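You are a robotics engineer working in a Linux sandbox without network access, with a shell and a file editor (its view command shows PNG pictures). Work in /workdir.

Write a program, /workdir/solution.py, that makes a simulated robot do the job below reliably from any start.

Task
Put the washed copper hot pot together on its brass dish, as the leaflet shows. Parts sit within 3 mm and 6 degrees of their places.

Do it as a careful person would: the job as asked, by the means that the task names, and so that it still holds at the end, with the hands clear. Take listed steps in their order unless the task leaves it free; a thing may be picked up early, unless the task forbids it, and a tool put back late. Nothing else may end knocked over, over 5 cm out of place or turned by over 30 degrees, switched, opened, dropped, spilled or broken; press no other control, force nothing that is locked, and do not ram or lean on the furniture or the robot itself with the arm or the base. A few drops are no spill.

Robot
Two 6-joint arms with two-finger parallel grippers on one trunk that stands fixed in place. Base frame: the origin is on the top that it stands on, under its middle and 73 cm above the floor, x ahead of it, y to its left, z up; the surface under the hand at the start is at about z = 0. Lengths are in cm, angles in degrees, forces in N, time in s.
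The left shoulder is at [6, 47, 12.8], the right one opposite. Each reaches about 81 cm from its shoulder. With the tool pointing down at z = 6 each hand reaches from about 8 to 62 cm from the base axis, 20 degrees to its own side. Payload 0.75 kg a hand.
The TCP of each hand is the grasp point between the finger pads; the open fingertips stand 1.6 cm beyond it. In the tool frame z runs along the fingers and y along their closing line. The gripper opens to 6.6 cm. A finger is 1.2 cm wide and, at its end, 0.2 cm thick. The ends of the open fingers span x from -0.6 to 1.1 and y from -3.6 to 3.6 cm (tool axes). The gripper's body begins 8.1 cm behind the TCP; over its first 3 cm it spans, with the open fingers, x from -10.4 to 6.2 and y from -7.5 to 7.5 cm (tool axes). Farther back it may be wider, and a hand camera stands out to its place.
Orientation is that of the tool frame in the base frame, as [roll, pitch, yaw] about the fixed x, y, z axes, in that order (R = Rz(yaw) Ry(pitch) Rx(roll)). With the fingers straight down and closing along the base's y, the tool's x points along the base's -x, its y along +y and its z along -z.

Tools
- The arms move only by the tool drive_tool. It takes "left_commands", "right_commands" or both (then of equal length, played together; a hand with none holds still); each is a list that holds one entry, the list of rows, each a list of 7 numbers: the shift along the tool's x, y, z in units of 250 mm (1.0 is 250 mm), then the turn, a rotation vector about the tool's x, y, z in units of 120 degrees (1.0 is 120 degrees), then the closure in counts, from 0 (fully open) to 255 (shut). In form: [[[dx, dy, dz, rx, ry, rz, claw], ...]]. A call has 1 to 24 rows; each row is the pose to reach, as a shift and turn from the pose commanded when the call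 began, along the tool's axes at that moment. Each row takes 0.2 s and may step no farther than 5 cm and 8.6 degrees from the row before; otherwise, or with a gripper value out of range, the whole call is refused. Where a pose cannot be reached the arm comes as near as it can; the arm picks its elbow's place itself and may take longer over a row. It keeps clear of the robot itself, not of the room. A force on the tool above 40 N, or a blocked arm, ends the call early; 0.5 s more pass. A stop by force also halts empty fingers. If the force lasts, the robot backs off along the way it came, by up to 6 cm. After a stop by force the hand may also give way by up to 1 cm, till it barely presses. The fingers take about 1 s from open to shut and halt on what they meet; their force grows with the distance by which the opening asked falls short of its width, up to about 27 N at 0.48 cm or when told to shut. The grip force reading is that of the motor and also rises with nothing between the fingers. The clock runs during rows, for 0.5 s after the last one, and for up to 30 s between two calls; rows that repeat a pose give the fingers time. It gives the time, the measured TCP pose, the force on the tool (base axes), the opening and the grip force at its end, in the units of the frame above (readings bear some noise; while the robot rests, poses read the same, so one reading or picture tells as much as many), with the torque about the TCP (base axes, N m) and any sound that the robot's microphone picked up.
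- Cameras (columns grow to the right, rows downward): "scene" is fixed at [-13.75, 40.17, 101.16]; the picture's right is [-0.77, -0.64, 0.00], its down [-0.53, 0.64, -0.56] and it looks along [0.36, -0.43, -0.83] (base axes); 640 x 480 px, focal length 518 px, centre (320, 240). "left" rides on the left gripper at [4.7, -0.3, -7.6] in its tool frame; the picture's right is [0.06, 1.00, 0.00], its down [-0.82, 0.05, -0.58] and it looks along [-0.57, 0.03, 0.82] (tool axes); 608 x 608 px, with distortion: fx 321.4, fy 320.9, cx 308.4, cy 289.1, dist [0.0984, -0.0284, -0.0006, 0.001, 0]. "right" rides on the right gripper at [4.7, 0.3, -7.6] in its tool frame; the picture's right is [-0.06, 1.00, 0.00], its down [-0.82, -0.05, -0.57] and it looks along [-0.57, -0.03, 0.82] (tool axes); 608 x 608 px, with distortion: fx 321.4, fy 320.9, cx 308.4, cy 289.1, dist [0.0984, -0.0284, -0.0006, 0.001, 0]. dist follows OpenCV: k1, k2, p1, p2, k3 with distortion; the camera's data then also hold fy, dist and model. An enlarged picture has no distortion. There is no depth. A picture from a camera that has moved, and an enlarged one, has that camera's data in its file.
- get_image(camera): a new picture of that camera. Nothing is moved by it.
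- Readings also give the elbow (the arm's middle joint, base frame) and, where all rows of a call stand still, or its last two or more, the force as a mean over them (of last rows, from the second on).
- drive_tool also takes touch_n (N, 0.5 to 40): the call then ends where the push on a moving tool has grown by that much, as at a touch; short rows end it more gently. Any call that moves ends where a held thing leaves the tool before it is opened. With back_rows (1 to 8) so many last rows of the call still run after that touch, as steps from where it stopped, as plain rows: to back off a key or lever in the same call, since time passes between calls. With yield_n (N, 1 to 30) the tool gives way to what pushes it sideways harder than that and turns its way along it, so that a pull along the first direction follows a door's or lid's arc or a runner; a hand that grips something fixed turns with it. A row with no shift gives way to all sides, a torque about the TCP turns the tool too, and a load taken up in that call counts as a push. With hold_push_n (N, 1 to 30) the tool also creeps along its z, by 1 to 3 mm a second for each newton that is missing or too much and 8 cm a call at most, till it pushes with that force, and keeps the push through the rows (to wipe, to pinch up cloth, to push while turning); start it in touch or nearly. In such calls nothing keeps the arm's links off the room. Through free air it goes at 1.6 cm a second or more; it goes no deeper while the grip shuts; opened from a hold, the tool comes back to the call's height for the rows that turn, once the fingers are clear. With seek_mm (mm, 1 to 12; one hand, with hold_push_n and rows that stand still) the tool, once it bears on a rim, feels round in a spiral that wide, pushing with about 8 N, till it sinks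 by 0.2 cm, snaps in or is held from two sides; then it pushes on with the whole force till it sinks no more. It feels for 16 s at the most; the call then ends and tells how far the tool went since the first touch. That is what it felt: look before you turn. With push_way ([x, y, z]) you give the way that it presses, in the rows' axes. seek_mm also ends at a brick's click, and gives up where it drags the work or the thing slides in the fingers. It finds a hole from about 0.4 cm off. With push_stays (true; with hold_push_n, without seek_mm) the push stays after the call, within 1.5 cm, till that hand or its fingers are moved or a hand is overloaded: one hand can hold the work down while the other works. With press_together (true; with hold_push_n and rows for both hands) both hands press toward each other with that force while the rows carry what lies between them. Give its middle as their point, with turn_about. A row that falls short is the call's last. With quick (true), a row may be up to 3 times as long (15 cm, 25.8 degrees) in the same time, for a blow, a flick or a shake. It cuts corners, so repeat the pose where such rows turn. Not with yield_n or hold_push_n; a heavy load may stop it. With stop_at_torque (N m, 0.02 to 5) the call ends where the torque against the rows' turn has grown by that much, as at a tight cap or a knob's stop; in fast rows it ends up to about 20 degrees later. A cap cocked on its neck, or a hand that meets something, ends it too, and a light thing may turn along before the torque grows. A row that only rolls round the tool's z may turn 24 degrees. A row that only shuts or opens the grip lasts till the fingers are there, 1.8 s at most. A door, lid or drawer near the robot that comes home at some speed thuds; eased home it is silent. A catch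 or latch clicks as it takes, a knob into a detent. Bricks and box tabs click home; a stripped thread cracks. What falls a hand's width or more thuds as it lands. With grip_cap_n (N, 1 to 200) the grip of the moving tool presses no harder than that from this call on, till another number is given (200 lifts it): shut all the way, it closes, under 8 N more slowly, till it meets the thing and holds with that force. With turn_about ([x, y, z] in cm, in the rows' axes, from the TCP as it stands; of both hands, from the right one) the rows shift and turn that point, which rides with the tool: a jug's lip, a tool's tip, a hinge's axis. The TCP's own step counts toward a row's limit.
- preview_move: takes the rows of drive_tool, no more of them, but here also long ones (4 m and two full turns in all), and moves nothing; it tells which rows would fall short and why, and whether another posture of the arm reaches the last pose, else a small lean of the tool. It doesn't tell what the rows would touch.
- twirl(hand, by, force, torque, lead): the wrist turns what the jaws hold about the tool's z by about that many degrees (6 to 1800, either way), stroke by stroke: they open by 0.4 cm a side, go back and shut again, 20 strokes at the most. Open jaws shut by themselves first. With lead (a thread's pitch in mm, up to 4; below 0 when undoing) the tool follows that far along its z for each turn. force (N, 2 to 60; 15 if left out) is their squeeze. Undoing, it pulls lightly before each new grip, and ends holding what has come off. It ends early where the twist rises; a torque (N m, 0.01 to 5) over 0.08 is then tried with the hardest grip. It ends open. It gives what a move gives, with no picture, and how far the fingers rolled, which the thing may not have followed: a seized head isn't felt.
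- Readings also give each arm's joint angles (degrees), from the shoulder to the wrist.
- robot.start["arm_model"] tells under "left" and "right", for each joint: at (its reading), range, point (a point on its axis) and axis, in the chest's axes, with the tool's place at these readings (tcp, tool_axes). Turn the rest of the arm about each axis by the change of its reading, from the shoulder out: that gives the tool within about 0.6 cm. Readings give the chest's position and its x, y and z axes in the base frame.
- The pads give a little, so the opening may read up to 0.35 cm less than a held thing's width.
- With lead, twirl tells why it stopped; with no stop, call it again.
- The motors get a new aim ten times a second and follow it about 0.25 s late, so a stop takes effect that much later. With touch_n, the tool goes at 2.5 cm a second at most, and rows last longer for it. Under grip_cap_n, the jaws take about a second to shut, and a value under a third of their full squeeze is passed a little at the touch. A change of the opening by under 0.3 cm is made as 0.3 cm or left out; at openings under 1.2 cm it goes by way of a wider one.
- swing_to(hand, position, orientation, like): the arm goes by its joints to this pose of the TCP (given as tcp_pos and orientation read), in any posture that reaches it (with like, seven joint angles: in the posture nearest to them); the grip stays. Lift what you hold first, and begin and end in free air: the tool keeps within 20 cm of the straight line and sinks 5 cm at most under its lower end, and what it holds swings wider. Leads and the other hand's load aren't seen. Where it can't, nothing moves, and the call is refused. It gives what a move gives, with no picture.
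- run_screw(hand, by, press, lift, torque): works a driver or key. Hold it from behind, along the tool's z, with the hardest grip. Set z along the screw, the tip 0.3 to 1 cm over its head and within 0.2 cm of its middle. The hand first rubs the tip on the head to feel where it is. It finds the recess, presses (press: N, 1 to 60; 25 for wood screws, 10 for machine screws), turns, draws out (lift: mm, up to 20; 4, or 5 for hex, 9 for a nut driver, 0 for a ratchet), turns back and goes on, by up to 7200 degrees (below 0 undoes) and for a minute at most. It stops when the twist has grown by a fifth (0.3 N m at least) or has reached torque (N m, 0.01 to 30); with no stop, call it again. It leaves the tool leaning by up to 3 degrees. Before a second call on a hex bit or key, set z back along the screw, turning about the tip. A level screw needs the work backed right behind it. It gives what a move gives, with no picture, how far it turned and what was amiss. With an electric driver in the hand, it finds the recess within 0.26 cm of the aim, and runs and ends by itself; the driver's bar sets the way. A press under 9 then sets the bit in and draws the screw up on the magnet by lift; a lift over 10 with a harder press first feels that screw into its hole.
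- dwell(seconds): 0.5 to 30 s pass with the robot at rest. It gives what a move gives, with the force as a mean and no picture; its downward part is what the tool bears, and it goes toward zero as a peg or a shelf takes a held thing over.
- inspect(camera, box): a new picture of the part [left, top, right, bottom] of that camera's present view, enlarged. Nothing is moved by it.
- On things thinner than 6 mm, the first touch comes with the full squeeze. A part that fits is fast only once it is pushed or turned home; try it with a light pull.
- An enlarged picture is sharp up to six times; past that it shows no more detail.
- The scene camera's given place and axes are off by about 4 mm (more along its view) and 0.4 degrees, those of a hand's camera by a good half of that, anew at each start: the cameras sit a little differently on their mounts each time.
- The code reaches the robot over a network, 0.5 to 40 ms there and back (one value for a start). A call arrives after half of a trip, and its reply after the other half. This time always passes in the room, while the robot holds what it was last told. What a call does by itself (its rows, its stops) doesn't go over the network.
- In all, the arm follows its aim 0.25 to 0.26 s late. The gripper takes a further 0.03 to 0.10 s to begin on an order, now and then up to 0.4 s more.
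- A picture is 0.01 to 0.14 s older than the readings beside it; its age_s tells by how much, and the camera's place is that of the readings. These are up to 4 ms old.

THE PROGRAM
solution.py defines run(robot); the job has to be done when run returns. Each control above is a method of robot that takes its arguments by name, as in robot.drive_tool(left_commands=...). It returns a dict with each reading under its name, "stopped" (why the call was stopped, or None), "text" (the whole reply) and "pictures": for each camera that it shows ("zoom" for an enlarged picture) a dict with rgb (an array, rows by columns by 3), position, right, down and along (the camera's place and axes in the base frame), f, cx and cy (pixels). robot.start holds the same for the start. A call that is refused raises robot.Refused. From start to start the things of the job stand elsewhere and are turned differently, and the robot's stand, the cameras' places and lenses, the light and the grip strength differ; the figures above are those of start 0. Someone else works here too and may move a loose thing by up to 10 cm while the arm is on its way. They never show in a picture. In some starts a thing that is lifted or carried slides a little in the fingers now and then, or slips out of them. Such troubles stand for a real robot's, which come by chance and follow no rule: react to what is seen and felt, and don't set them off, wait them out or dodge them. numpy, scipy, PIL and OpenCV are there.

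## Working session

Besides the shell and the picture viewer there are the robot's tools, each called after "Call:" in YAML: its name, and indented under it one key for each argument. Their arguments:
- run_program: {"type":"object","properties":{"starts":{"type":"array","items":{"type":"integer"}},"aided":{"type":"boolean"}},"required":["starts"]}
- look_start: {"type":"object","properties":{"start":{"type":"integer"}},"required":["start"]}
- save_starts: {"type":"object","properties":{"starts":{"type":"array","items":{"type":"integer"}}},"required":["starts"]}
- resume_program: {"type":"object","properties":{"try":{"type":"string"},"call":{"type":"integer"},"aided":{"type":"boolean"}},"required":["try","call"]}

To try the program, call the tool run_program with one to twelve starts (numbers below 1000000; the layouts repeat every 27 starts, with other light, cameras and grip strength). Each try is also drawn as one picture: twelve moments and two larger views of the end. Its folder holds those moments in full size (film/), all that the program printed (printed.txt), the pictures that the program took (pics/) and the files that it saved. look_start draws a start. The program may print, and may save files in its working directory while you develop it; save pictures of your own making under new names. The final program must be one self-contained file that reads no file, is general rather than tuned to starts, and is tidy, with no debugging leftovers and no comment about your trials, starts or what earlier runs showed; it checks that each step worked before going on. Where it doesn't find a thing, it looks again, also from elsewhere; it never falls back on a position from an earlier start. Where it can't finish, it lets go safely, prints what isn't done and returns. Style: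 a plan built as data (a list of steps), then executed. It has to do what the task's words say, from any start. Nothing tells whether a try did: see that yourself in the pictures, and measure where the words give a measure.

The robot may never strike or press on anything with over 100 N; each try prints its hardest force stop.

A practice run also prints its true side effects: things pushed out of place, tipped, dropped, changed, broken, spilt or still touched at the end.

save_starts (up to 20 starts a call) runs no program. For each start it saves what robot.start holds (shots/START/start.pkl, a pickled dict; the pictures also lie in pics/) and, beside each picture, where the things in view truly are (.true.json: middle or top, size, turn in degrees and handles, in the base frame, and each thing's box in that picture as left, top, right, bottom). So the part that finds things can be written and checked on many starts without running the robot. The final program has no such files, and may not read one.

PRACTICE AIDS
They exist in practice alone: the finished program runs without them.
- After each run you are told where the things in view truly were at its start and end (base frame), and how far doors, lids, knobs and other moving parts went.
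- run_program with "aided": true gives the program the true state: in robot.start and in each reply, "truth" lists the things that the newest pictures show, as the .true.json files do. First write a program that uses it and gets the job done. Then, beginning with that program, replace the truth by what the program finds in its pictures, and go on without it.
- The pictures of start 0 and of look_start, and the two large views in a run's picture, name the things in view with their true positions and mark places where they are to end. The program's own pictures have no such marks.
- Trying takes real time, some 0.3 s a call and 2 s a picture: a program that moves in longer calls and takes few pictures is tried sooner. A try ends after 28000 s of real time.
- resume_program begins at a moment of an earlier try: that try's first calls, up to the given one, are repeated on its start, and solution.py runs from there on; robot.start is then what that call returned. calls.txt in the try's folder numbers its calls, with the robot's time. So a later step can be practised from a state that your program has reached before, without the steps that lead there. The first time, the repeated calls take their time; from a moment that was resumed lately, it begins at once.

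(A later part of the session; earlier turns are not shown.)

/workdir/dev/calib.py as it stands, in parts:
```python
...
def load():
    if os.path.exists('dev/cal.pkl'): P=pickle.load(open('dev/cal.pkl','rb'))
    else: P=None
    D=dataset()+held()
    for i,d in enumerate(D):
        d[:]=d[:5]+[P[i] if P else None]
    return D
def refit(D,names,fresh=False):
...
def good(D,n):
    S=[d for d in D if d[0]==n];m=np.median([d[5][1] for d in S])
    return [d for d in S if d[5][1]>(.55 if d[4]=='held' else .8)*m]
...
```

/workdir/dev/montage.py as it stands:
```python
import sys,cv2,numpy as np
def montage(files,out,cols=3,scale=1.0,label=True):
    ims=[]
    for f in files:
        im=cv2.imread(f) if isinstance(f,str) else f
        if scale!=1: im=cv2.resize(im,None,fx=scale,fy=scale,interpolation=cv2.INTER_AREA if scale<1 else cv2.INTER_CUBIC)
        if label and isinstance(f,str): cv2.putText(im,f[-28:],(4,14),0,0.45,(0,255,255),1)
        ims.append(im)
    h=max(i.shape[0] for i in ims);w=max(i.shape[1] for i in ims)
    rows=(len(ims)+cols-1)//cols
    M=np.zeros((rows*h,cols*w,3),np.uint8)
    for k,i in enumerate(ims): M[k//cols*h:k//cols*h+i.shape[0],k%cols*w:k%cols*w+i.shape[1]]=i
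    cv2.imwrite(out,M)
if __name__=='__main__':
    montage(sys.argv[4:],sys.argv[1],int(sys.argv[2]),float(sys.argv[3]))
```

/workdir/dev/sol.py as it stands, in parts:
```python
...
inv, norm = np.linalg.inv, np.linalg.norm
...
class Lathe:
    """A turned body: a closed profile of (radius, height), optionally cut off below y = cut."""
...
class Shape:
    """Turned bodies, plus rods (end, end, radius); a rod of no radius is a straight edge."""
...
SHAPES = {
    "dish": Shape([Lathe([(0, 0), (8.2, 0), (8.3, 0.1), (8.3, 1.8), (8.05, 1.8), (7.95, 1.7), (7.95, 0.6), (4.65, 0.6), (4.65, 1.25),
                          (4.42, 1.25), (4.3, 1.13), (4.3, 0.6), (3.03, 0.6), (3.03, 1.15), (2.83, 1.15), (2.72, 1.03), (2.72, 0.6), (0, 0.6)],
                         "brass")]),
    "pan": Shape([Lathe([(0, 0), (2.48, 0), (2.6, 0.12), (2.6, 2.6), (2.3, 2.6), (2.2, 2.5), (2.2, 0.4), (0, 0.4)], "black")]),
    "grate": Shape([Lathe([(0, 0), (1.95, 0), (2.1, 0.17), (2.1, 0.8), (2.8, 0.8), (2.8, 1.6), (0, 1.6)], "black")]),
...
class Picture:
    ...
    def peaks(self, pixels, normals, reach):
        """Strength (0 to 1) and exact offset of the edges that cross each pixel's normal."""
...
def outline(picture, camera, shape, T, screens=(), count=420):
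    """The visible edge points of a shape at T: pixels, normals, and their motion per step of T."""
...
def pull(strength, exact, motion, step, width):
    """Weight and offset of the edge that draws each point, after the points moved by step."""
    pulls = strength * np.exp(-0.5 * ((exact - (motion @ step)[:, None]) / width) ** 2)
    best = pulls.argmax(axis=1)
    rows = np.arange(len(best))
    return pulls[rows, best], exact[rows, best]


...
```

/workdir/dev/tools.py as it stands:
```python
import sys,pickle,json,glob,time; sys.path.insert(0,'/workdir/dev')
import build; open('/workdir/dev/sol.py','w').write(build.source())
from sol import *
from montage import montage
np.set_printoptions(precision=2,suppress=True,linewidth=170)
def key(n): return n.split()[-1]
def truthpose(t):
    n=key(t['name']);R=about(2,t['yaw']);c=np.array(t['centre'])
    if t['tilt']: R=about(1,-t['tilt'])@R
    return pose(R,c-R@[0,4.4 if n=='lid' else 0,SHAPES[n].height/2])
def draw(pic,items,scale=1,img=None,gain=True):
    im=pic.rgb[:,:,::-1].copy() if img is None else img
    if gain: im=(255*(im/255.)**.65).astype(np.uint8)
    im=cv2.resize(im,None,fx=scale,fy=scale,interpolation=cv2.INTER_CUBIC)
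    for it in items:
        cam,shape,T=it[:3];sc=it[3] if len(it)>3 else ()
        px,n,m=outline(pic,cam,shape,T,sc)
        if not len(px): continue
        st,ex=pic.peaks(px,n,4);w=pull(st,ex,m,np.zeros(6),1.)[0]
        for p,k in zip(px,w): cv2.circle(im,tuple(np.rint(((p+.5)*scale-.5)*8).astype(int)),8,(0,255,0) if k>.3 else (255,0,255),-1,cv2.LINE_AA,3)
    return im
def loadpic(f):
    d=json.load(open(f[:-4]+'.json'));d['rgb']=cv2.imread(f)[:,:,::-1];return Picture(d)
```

View /workdir/dev/m1.png

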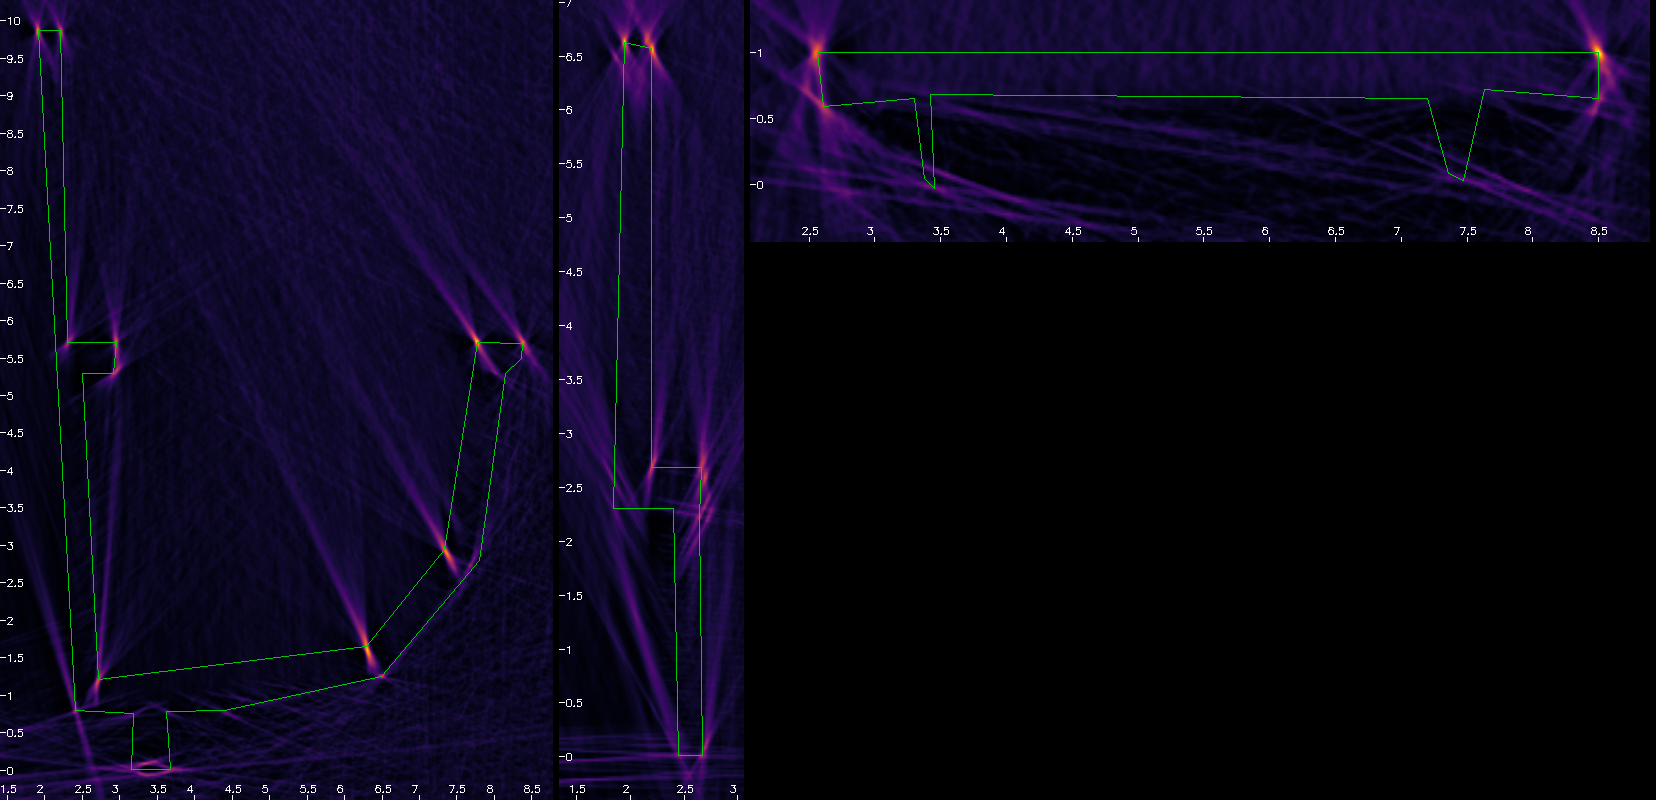

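View /workdir/dev/m2.png

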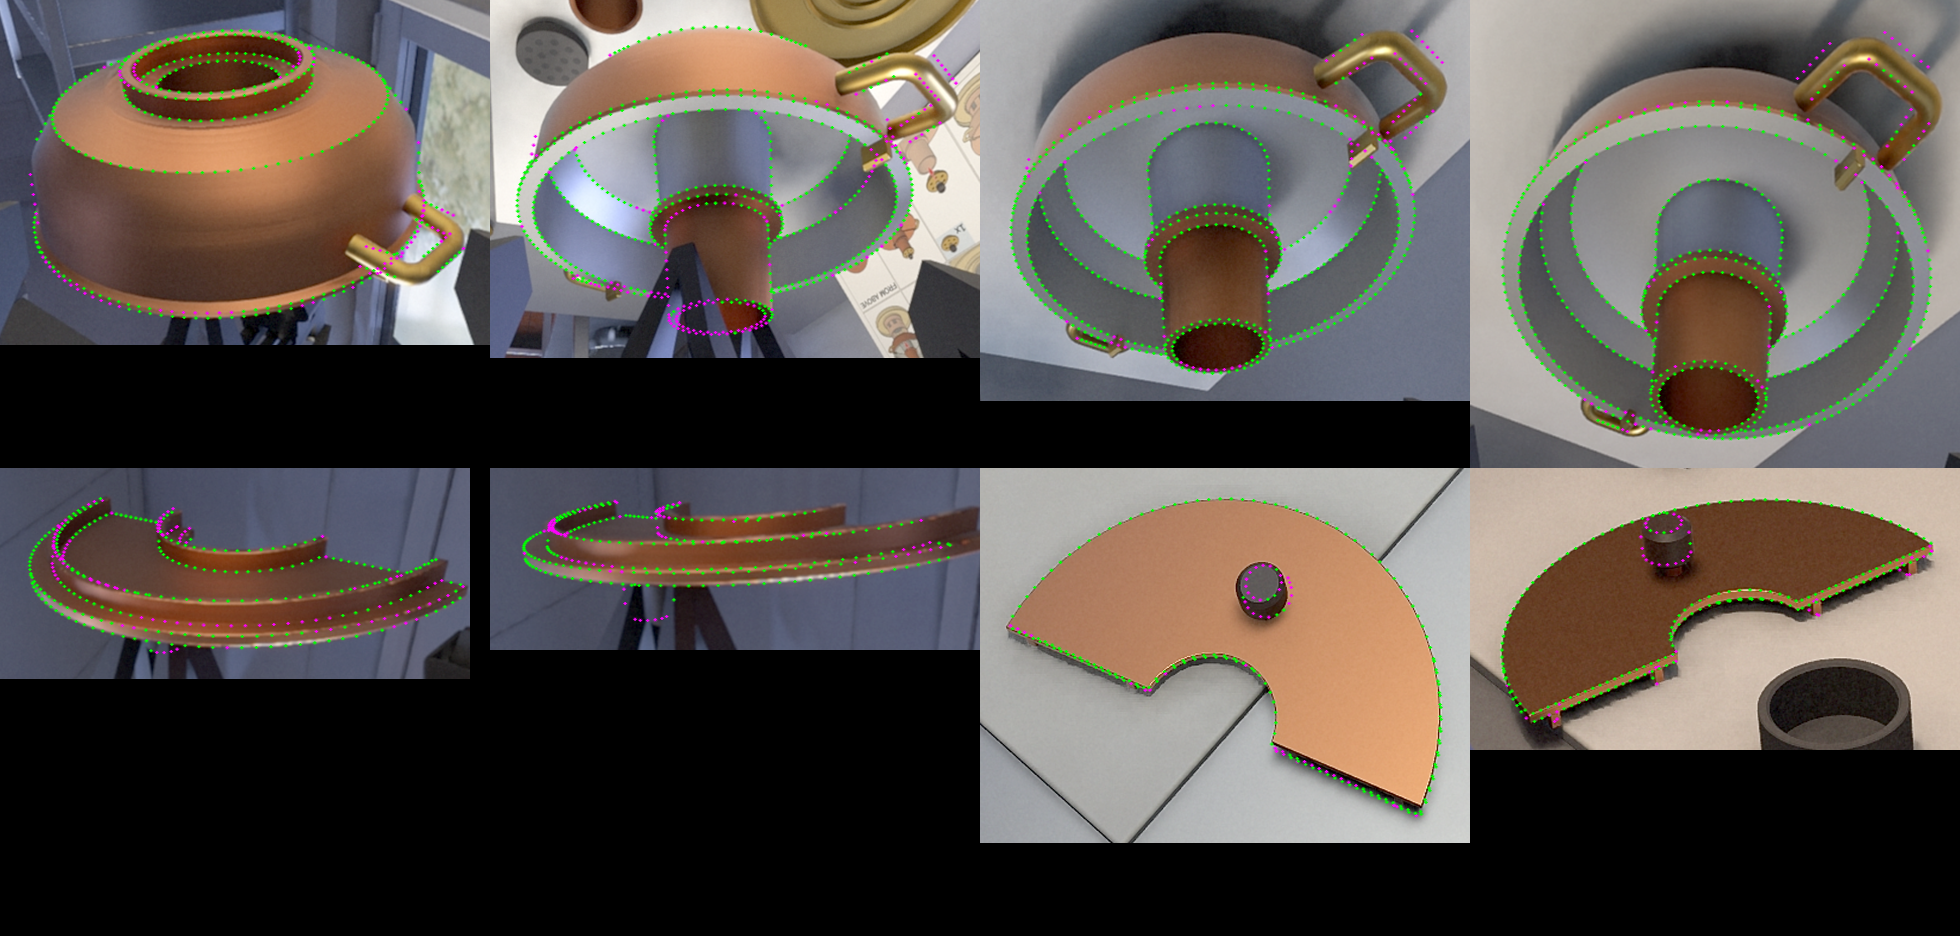

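```bash
cd /workdir; export OMP_NUM_THREADS=1; cat > dev/cal2.py <<'E'
from calib import *
def kn(p,at,top): return Lathe([(0,top-p['kh']),(p['kr']-p['kc'],top-p['kh']),(p['kr'],top-p['kh']+p['kc']),(p['kr'],top-p['kc']),(p['kr']-p['kc'],top),(0,top)],'black',at,soft=(1,))
def lid(p):
    t=p['t'];c=p['cut'];ri=p['ri'];u=p['u']
    return Shape([Lathe([(ri,u),(3.2,u),(3.2,p['b']),(p['r1'],p['b']),(p['r1'],u),(p['r2'],u),(p['r2'],p['b']),(p['r3'],p['b']),(p['r3'],u),(8.5,u),(8.5,t),(ri,t)],'copper',cut=c,soft=(1,2,4,5,8)),kn(p,(0,p['ky']),p['top'])],
      [((s*ri,c,z),(s*8.5,c,z),0) for s in(-1,1) for z in(u,t)],360)
def damper(p):
    return Shape([Lathe([(0,p['b']),(p['r0'],p['b']),(p['r1'],p['z1']),(p['r1'],p['u']),(2.5,p['u']),(2.5,1.2),(0,1.2)],'brass'),kn(p,(0,0),p['top'])])
def pot(p):
    rods=[]
    for s in(1,-1):
        for y in(1,-1): rods.append(((s*8.4,y*p['y0'],p['z0']),(s*(p['x']-.8),y*p['y1'],p['z1']),p['r']))
        rods.append(((s*p['x'],-.8,p['z2']),(s*p['x'],.8,p['z2']),p['r']))
    return Shape([Lathe([(3.15,p['f']),(p['fr'],p['f']),(p['fr'],.8),(4.4,.8),(6.5,1.25),(p['br'],p['bz']),(p['b2'],5.3),(p['R'],p['Rz']),(p['R'],5.7),(p['Ri'],5.7),(7.34,2.94),(6.29,1.65),(2.71,1.21),(p['c0'],5.3),(2.95,5.3),(2.95,5.7),(2.3,5.7),(2.2,p['top']),(1.9,p['top']),(2.4,.8),(3.15,.8)],'copper',soft=(3,6,13))],rods,180)
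P=dict(lid=dict(t=1.,cut=.33,ri=2.56,u=.62,b=0,r1=3.5,r2=7.25,r3=7.55,ky=4.9,top=3.1,kr=.9,kc=.22,kh=1.5),
 damper=dict(b=0,r0=1.65,r1=1.8,z1=.17,u=.85,top=3.3,kr=.9,kc=.22,kh=1.5),
 pot=dict(y0=1.7,y1=1.7,z0=4.6,z1=4.7,z2=4.7,x=10.3,r=.38,f=0,fr=3.63,br=7.75,bz=2.7,b2=8.15,R=8.37,Rz=5.45,Ri=7.77,c0=2.45,top=9.87))
D=load()
for n in sys.argv[1].split(','):
    p=P[n];mk=globals()[n]
    def score(p,G,w):
        sh=mk(p);s=0
        for d in G:
            px,nn,m=outline(d[1],d[1].pose,sh,d[5][0],count=500);st,ex=d[1].peaks(px,nn,6)
            s+=pull(st,ex,m,np.zeros(6),w)[0].mean()*(2 if d[4]=='held' else 1)
        return s
    for it,step in enumerate((.1,.08,.05,.04,.02,.02)):
        SHAPES[n]=mk(p);refit(D,[n],it==1);G=[d for d in good(D,n) if d[1].focal[0]/(inv(d[1].pose)@d[5][0])[2,3]>13]
        for k in p:
            if k=='t':continue
            c=[p[k]+j*step for j in(0,-2,-1,1,2)];p[k]=max(c,key=lambda v:score({**p,k:v},G,1.5 if it<2 else 1))
    print(n,len(G),np.mean([d[5][1] for d in G]).round(3),{k:round(v,2) for k,v in p.items()})
E
python3 dev/cal2.py lid,damper & python3 dev/cal2.py pot; wait
```

```text
Shell command timed out.
Tool interaction exceeded 880.0 seconds.
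```

```bash

```

```text
(no output)
```

```bash
pkill -f cal2.py; cd /workdir; ls; ls src dev; wc -l src/* dev/*.py; ps aux | head -20
```

```text
dev
pics
runs
shots
solution.py
src
start0
dev:
__pycache__
arm.py
build.py
cal.pkl
cal2.py
calib.py
kin.py
leaf.png
m1.png
m2.png
m3.png
montage.py
res.pkl
sol.py
t1.py
t2.py
tools.py

src:
10_geometry.py
20_shapes.py
25_parts.py
30_vision.py
   83 src/10_geometry.py
   91 src/20_shapes.py
   34 src/25_parts.py
  132 src/30_vision.py
   77 dev/arm.py
    5 dev/build.py
   32 dev/cal2.py
  102 dev/calib.py
   32 dev/kin.py
   15 dev/montage.py
  340 dev/sol.py
    9 dev/t1.py
   27 dev/t2.py
   23 dev/tools.py
 1002 total
USER       PID %CPU %MEM    VSZ   RSS TTY      STAT START   TIME COMMAND
root         1  0.5  0.3  66764 12552 ?        S<Ll 22:43   0:13 /process_api --firecracker-init --addr 0.0.0.0:2024 --max-ws-buffer-size 32768 --block-local-connections --log-vsock-port 5002 --control-vsock-port 5001 --listen-vsock-port 2024 --tcp-readiness-only --auth-required
root         2  0.0  0.0      0     0 ?        S    22:43   0:00 [kthreadd]
root         3  0.0  0.0      0     0 ?        S    22:43   0:00 [pool_workqueue_release]
root         4  0.0  0.0      0     0 ?        I<   22:43   0:00 [kworker/R-rcu_gp]
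root         5  0.0  0.0      0     0 ?        I<   22:43   0:00 [kworker/R-sync_wq]
root         6  0.0  0.0      0     0 ?        I<   22:43   0:00 [kworker/R-kvfree_rcu_reclaim]
root         7  0.0  0.0      0     0 ?        I<   22:43   0:00 [kworker/R-slub_flushwq]
root         8  0.0  0.0      0     0 ?        I<   22:43   0:00 [kworker/R-netns]
root        10  0.0  0.0      0     0 ?        I<   22:43   0:00 [kworker/0:0H-kblockd]
root        11  0.1  0.0      0     0 ?        I    22:43   0:02 [kworker/0:1-virtio_vsock]
root        13  0.0  0.0      0     0 ?        I<   22:43   0:00 [kworker/R-mm_percpu_wq]
root        14  0.0  0.0      0     0 ?        S    22:43   0:00 [ksoftirqd/0]
root        15  0.0  0.0      0     0 ?        I    22:43   0:00 [rcu_preempt]
root        16  0.0  0.0      0     0 ?        S    22:43   0:00 [rcu_exp_par_gp_kthread_worker/0]
root        17  0.0  0.0      0     0 ?        S    22:43   0:00 [rcu_exp_gp_kthread_worker]
root        18  0.0  0.0      0     0 ?        S    22:43   0:00 [migration/0]
root        19  0.0  0.0      0     0 ?        I<   22:43   0:00 [kworker/R-vmap_drain]
root        20  0.0  0.0      0     0 ?        I<   22:43   0:00 [kworker/R-vmap_drain_helpers]
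root        21  0.0  0.0      0     0 ?        S    22:43   0:00 [cpuhp/0]
```

```bash
cd /workdir; cat src/10_geometry.py src/20_shapes.py src/25_parts.py
```

```text
import cv2
import numpy as np
from scipy.ndimage import gaussian_filter1d
from scipy.spatial import ConvexHull
from scipy.spatial.transform import Rotation

inv, norm = np.linalg.inv, np.linalg.norm
UP = np.array([0.0, 0.0, 1.0])


# ---------------------------------------------------------------- geometry

def turn(vector):
    return cv2.Rodrigues(np.asarray(vector, float))[0]


def turn_of(R):
    return Rotation.from_matrix(R).as_rotvec()


def about(axis, degrees):
    c, s = np.cos(np.radians(degrees)), np.sin(np.radians(degrees))
    R, i, j = np.eye(3), (axis + 1) % 3, (axis + 2) % 3
    R[i, i], R[i, j], R[j, i], R[j, j] = c, -s, s, c
    return R


def pose(R=np.eye(3), p=(0, 0, 0)):
    T = np.eye(4)
    T[:3, :3], T[:3, 3] = R, p
    return T


def apply(T, points):
    return np.asarray(points, float) @ T[:3, :3].T + T[:3, 3]


def unit(v):
    v = np.asarray(v, float)
    return v / np.maximum(norm(v, axis=-1, keepdims=True), 1e-12)


def shifted(T, shift):
    return pose(T[:3, :3], T[:3, 3] + shift)


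def nudged(T, step):
    """T after a shift and a turn about its own origin, both in the outer axes."""
    return pose(turn(step[3:]) @ T[:3, :3], T[:3, 3] + step[:3])


def step_between(A, B):
    return np.r_[B[:3, 3] - A[:3, 3], turn_of(B[:3, :3] @ A[:3, :3].T)]


def angle(a, b):
    return float(np.degrees(np.arccos(np.clip(unit(a) @ unit(b), -1, 1))))


def heading(v):
    return float(np.degrees(np.arctan2(v[1], v[0])))


def wrap(degrees, period=360):
    return (degrees + period / 2) % period - period / 2


def swing(a, b):
    """The shortest turn from direction a to direction b."""
    return turn(unit(np.cross(a, b)) * np.radians(angle(a, b)))


def spread(shift, tilt, yaw=None):
    """Covariance of a pose from its standard deviations in cm and degrees."""
    turns = np.radians([tilt, tilt, tilt if yaw is None else yaw])
    return np.diag(np.r_[np.broadcast_to(shift, 3), turns] ** 2)


def lever(arm):
    """Maps a step of a frame to the step of a frame that rides on it at that offset."""
    M = np.eye(6)
    M[:3, 3:] = np.cross(arm, np.eye(3))
    return M


# ---------------------------------------------------------------- shapes

class Lathe:
    """A turned body: a closed profile of (radius, height), optionally cut off below y = cut."""

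    def __init__(self, profile, colour, at=(0, 0), cut=-np.inf, soft=()):
        self.profile, self.colour, self.cut = np.array(profile, float), colour, cut
        self.at = np.array([*at, 0.0])
        self.creases = [i for i, (r, _) in enumerate(profile) if r > 0 and i not in soft]

    def faces(self):
        return self.profile, np.roll(self.profile, -1, axis=0)

    def hit(self, points, eye):
        """Distance from each point to the last surface on its way to the eye, or 0."""
        a, b = self.faces()
        rise = np.where(abs(b[:, 1] - a[:, 1]) < 1e-3, 1e-3, b[:, 1] - a[:, 1])
        slope = (b[:, 0] - a[:, 0]) / rise
        p, d = (points - self.at).T[:, :, None], unit(eye - points).T[:, :, None]
        rho = a[:, 0] + slope * (p[2] - a[:, 1])
        qa = d[0] ** 2 + d[1] ** 2 - (slope * d[2]) ** 2 + 1e-12
        qb = p[0] * d[0] + p[1] * d[1] - rho * slope * d[2]
        disc = qb ** 2 - qa * (p[0] ** 2 + p[1] ** 2 - rho ** 2)
        t = (-qb + np.sqrt(abs(disc)) * np.array([1, -1])[:, None, None]) / qa
        along = (p[2] + t * d[2] - a[:, 1]) / rise
        real = (disc > 0) & (along >= 0) & (along <= 1) & (p[1] + t * d[1] > self.cut)
        return np.where(real, t, 0).max(axis=(0, 2)).clip(0)

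    def edges(self, eye, gap):
        """Points and tangents on the creases and on the outline as seen from the eye."""
        points, tangents = [], []
        for r, z in self.profile[self.creases]:
            phi = np.linspace(0, 2 * np.pi, int(2 * np.pi * r / gap) + 6, endpoint=False)
            points.append(np.c_[r * np.cos(phi), r * np.sin(phi), np.full(len(phi), z)])
            tangents.append(np.c_[-np.sin(phi), np.cos(phi), 0 * phi])
        e = eye - self.at
        for a, b in zip(*self.faces()):
            count = int(norm(b - a) / gap + 0.5)
            if b[1] - a[1] < 0.3 or a[0] == 0 or not count:
                continue
            cosine = (a[0] + (b[0] - a[0]) / (b[1] - a[1]) * (e[2] - a[1])) / (norm(e[:2]) + 1e-9)
            for side in (-1, 1) if abs(cosine) < 0.98 else ():
                phi = np.arctan2(e[1], e[0]) + side * np.arccos(cosine)
                A, B = (np.array([r * np.cos(phi), r * np.sin(phi), z]) for r, z in (a, b))
                points.append(A + np.outer((np.arange(count) + 0.5) / count, B - A))
                tangents.append(np.tile(unit(B - A), (count, 1)))
        points, tangents = np.vstack(points), np.vstack(tangents)
        keep = points[:, 1] > self.cut
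        return points[keep] + self.at, tangents[keep]


class Shape:
    """Turned bodies, plus rods (end, end, radius); a rod of no radius is a straight edge."""

    def __init__(self, lathes, rods=(), yaw_period=0):
        self.lathes, self.rods, self.yaw_period = lathes, rods, yaw_period
        self.radius = max(body.profile[:, 0].max() for body in lathes)
        self.height = max(body.profile[:, 1].max() for body in lathes)

    def hides(self, points, eye):
        return np.any([body.hit(points, eye) > 0.07 for body in self.lathes], axis=0)

    def edges(self, eye, gap):
        found = [body.edges(eye, gap) for body in self.lathes]
        for a, b, radius in self.rods:
            a, b = np.array(a, float), np.array(b, float)
            count = int(norm(b - a) / gap * 1.5) + 1
            line = a + np.outer((np.arange(count) + 0.5) / count, b - a)
            across = unit(np.cross(b - a, eye - line)) * radius
            for side in (-1, 1) if radius else (0,):
                found.append((line + side * across, np.tile(unit(b - a), (count, 1))))
        points, tangents = (np.vstack(column) for column in zip(*found))
        seen = ~self.hides(points, eye)
        return points[seen], tangents[seen]


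class Block:
    """The convex hull of some corners."""

    def __init__(self, corners):
        self.corners = np.array(corners, float)
        self.planes = ConvexHull(self.corners).equations

    def hides(self, points, eye, margin=0.12):
        start = points @ self.planes[:, :3].T + self.planes[:, 3] - margin
        rate = (eye - points) @ self.planes[:, :3].T + 1e-12
        t = -start / rate
        enter = np.where(rate < 0, t, 0).max(axis=1).clip(0)
        return enter < np.where(rate > 0, t, 1).min(axis=1).clip(None, 1)


def knob(at, top):
    return Lathe([(0, top - 1.5), (0.65, top - 1.5), (0.87, top - 1.25), (0.87, top - 0.25), (0.65, top), (0, top)],
                 "black", at, soft=(1, 3))


def handle(side):
    bends = [(8.2, -1.9, 4.4), (9.7, -1.65, 4.4), (10.35, -1.0, 4.4), (10.35, 1.0, 4.4), (9.7, 1.65, 4.4),
             (8.2, 1.9, 4.4)]
    bends = [(side * x, y, z) for x, y, z in bends]
    return [(bends[i], bends[i + 1], 0.35) for i in (0, 2, 4)]


SHAPES = {
    "dish": Shape([Lathe([(0, 0), (8.2, 0), (8.3, 0.1), (8.3, 1.8), (8.05, 1.8), (7.95, 1.7), (7.95, 0.6), (4.65, 0.6), (4.65, 1.25),
                          (4.42, 1.25), (4.3, 1.13), (4.3, 0.6), (3.03, 0.6), (3.03, 1.15), (2.83, 1.15), (2.72, 1.03), (2.72, 0.6), (0, 0.6)],
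                         "brass")]),
    "pan": Shape([Lathe([(0, 0), (2.48, 0), (2.6, 0.12), (2.6, 2.6), (2.3, 2.6), (2.2, 2.5), (2.2, 0.4), (0, 0.4)], "black")]),
    "grate": Shape([Lathe([(0, 0), (1.95, 0), (2.1, 0.17), (2.1, 0.8), (2.8, 0.8), (2.8, 1.6), (0, 1.6)], "black")]),
    "pedestal": Shape([Lathe([(3.7, 0), (4.1, 0), (4.1, 2.1), (4.1, 4.0), (4.1, 6), (3.85, 6), (3.7, 5.85), (3.7, 4), (3.7, 2.1)],
                             "copper")]),
    "pot": Shape([Lathe([(3.15, 0), (3.6, 0), (3.6, 0.8), (4.4, 0.8), (6.5, 1.25), (7.8, 2.8), (8.15, 5.3), (8.35, 5.4), (8.35, 5.7),
                         (7.75, 5.7), (7.35, 3.1), (6.3, 1.8), (2.75, 1.4), (2.5, 5.3), (2.97, 5.3), (2.97, 5.7), (2.35, 5.7),
                         (2.22, 10), (1.93, 10), (2.4, 0.8), (3.15, 0.8)], "copper", soft=(3, 5, 6))],
                 handle(1) + handle(-1), 180),
    "lid": Shape([Lathe([(2.57, 0.65), (3.3, 0.65), (3.3, 0), (3.6, 0), (3.6, 0.65), (7.2, 0.65), (7.2, 0), (7.55, 0),
                         (7.55, 0.65), (8.5, 0.65), (8.5, 1.0), (2.57, 1.0)], "copper", cut=0.3), knob((0, 5.0), 3.0)],
                 [((s * 2.57, 0.3, z), (s * 8.5, 0.3, z), 0) for s in (-1, 1) for z in (0.65, 1.0)], 360),
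    "pipe": Shape([Lathe([(2.4, 0), (2.65, 0), (2.65, 2.25), (2.65, 2.65), (2.2, 2.65), (2.2, 6.6), (1.95, 6.6), (1.88, 6.5),
                          (1.88, 2.3), (2.4, 2.3)], "copper")]),
    "damper": Shape([Lathe([(0, 0), (1.65, 0), (1.8, 0.17), (1.8, 0.8), (2.5, 0.8), (2.5, 1.2), (0, 1.2)], "brass"),
                     knob((0, 0), 3.2)]),
}
```

```bash
cd /workdir; cat src/30_vision.py dev/tools.py dev/build.py
```

```text
# ---------------------------------------------------------------- vision

class Picture:
    """A pinhole picture with its camera's pose as the robot reads it."""

    def __init__(self, data):
        self.pose = pose(Rotation.from_matrix(np.c_[data["right"], data["down"], data["along"]]).as_matrix(),
                         data["position"])
        self.focal = np.array([data["f"], data.get("fy", data["f"])], float)
        self.centre = np.array([data["cx"], data["cy"]], float) - 0.5
        self.rgb = np.ascontiguousarray(data["rgb"], np.uint8)
        if data.get("dist") is not None:
            K = np.r_[np.c_[np.diag(self.focal), self.centre], [[0, 0, 1]]]
            self.rgb = cv2.undistort(self.rgb, K, np.asarray(data["dist"], float))
        self.size = np.array(self.rgb.shape[1::-1])
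        self.smooth = cv2.GaussianBlur(self.rgb.astype(np.float32), (0, 0), 0.9)
        self.dx, self.dy = (cv2.Sobel(self.smooth, cv2.CV_32F, i, 1 - i, scale=1 / 8) for i in (1, 0))
        self.grain = max(0.15, float(np.median(norm(self.dx[::3, ::3], axis=2))))

    def project(self, points):
        """Pixels of points given in the camera's frame."""
        return points[..., :2] / np.maximum(points[..., 2:], 0.5) * self.focal + self.centre

    def inside(self, pixels, border=3):
        return np.all((pixels > border) & (pixels < self.size - 1 - border), axis=-1)

    @staticmethod
    def sample(image, pixels):
        pixels = pixels.astype(np.float32)
        return cv2.remap(image, pixels[..., 0], pixels[..., 1], cv2.INTER_LINEAR)

    def peaks(self, pixels, normals, reach):
        """Strength (0 to 1) and exact offset of the edges that cross each pixel's normal."""
        offsets = np.arange(-reach - 1, reach + 2)
        line = pixels[:, None] + offsets[:, None] * normals[:, None]
        sides = normals[:, None, ::-1] * [1, -1]
        dx, dy = (sum(self.sample(d, line + k * sides) for k in (-2, 0, 2)) / 3 for d in (self.dx, self.dy))
        nx, ny = normals.T[:, :, None, None]
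        across, lengthwise = norm(dx * nx + dy * ny, axis=2), norm(dx * ny - dy * nx, axis=2)
        before, here, after = across[:, :-2], across[:, 1:-1], across[:, 2:]
        floor = 1.5 * self.grain + 0.012 * self.sample(self.smooth, line[:, 1:-1]).mean(axis=2)
        clear = np.maximum(here - 2.0 * lengthwise[:, 1:-1] - 0.5 * floor, 0)
        strength = clear / (clear + floor) * ((here > before) & (here >= after))
        exact = offsets[1:-1] + (0.5 * (after - before) / np.maximum(2 * here - before - after, 1e-6)).clip(-0.5, 0.5)
        return strength, exact


def outline(picture, camera, shape, T, screens=(), count=420):
    """The visible edge points of a shape at T: pixels, normals, and their motion per step of T."""
    view = inv(camera) @ T
    eye = inv(view)[:3, 3]
    gap = max(shape.radius * 22 / count, 3 * view[2, 3] / picture.focal[0])
    points, tangents = shape.edges(eye, gap)
    local = apply(view, points)
    pixels = picture.project(local)
    seen = picture.inside(pixels) & (local[:, 2] > 2)
    for screen, S in screens:
        if seen.any():
            seen[seen] = ~screen.hides(apply(inv(S) @ T, points[seen]), apply(inv(S), camera[:3, 3]))
    points, tangents, local, pixels = points[seen], tangents[seen], local[seen], pixels[seen]
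    way = unit(picture.project(local + 0.01 * tangents @ view[:3, :3].T) - pixels)
    normals = way[:, ::-1] * [1, -1]
    rate = normals * picture.focal / local[:, 2:]
    shift = np.c_[rate, -(rate * local[:, :2]).sum(axis=1) / local[:, 2]] @ camera[:3, :3].T
    return pixels, normals, np.c_[shift, np.cross(points @ T[:3, :3].T, shift)]


class Fit:
    """A shape's pose in one picture: T as seen from the assumed camera pose, and how sure it is."""

    def __init__(self, T, camera, info=np.zeros((6, 6)), support=0.0, count=0):
        self.T, self.camera, self.info, self.support, self.count = T, camera, info, support, count


def pull(strength, exact, motion, step, width):
    """Weight and offset of the edge that draws each point, after the points moved by step."""
    pulls = strength * np.exp(-0.5 * ((exact - (motion @ step)[:, None]) / width) ** 2)
    best = pulls.argmax(axis=1)
    rows = np.arange(len(best))
    return pulls[rows, best], exact[rows, best]


def climb(strength, exact, motion, prior, mean, step, widths):
    for width in widths:
        weight, offset = pull(strength, exact, motion, step, width)
        weighted = motion.T * weight / (2 * width) ** 2
        step = np.linalg.solve(weighted @ motion + prior, weighted @ offset + prior @ mean)
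    return step


def search(strength, motion, mean, cov, reach, rng):
    """Steps that put many points on edges, by sampling that narrows down round the best ones."""
    rows = np.arange(len(motion))[::max(1, len(motion) // 160)]
    root, prior = np.linalg.cholesky(cov), inv(cov)
    steps = np.vstack([np.zeros(6), mean, mean + rng.normal(size=(1500, 6)) @ root.T])
    widest = max(1.5, reach / 9)
    for width in np.geomspace(widest, 1.2, 5):
        field = (gaussian_filter1d(strength[rows], width, axis=1) * width * 2.5).clip(0, 1)
        at = np.rint(steps @ motion[rows].T + reach).clip(0, 2 * reach).astype(int)
        score = field[np.arange(len(rows)), at].mean(axis=1)
        score -= 0.004 * np.einsum("ni,ij,nj->n", steps - mean, prior, steps - mean)
        best = steps[np.argsort(-score)[:40]]
        near = np.linalg.cholesky(inv(motion[rows].T @ motion[rows] / len(rows) / (0.6 * width) ** 2 + 3 * prior))
        steps = np.vstack([best, np.repeat(best, 25, axis=0) + rng.normal(size=(1000, 6)) @ near.T])
    return best[[0, 4, 12, 30]]


def fit(picture, camera, shape, guess, cov, screens=(), start=None):
    """Lays the shape's edges on those of the picture, near the guess with that covariance."""
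    rng, prior = np.random.default_rng(0), inv(cov)
    T = guess if start is None else start
    for scale in (1, 0.4, 0):
        pixels, normals, motion = outline(picture, camera, shape, T, screens)
        if len(pixels) < 12:
            return Fit(guess, camera)
        if not shape.yaw_period:
            motion[:, 3:] -= np.outer(motion[:, 3:] @ T[:3, 2], T[:3, 2])
        mean = step_between(T, guess)
        wander = np.sqrt(np.einsum("ni,ij,nj->n", motion, cov, motion).mean())
        reach = int(np.clip(3 * wander * scale + 6, 6, 60))
        strength, exact = picture.peaks(pixels, normals, reach)
        starts = [np.zeros(6)]
        if scale:
            starts += list(search(strength, motion, mean * (scale == 1), cov * scale ** 2, reach, rng))
        steps = [climb(strength, exact, motion, prior, mean, s, (2, 1.5, 1.2, 1, 1, 1)) for s in starts]
        step = max(steps, key=lambda s: pull(strength, exact, motion, s, 1.0)[0].mean()
                   - 0.004 * (s - mean) @ prior @ (s - mean))
        T = nudged(T, step)
    weight = pull(strength, exact, motion, step, 1.0)[0]
    return Fit(T, camera, motion.T * weight @ motion / 2.0 ** 2, float(weight.mean()), len(weight))
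import sys,pickle,json,glob,time; sys.path.insert(0,'/workdir/dev')
import build; open('/workdir/dev/sol.py','w').write(build.source())
from sol import *
from montage import montage
np.set_printoptions(precision=2,suppress=True,linewidth=170)
def key(n): return n.split()[-1]
def truthpose(t):
    n=key(t['name']);R=about(2,t['yaw']);c=np.array(t['centre'])
    if t['tilt']: R=about(1,-t['tilt'])@R
    return pose(R,c-R@[0,4.4 if n=='lid' else 0,SHAPES[n].height/2])
def draw(pic,items,scale=1,img=None,gain=True):
    im=pic.rgb[:,:,::-1].copy() if img is None else img
    if gain: im=(255*(im/255.)**.65).astype(np.uint8)
    im=cv2.resize(im,None,fx=scale,fy=scale,interpolation=cv2.INTER_CUBIC)
    for it in items:
        cam,shape,T=it[:3];sc=it[3] if len(it)>3 else ()
        px,n,m=outline(pic,cam,shape,T,sc)
        if not len(px): continue
        st,ex=pic.peaks(px,n,4);w=pull(st,ex,m,np.zeros(6),1.)[0]
        for p,k in zip(px,w): cv2.circle(im,tuple(np.rint(((p+.5)*scale-.5)*8).astype(int)),8,(0,255,0) if k>.3 else (255,0,255),-1,cv2.LINE_AA,3)
    return im
def loadpic(f):
    d=json.load(open(f[:-4]+'.json'));d['rgb']=cv2.imread(f)[:,:,::-1];return Picture(d)
import glob,os
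def source(dev=False):
    return ''.join(open(f).read() for f in sorted(glob.glob('/workdir/src/*.py')))
if __name__=='__main__':
    open('/workdir/dev/sol.py','w').write(source())
```

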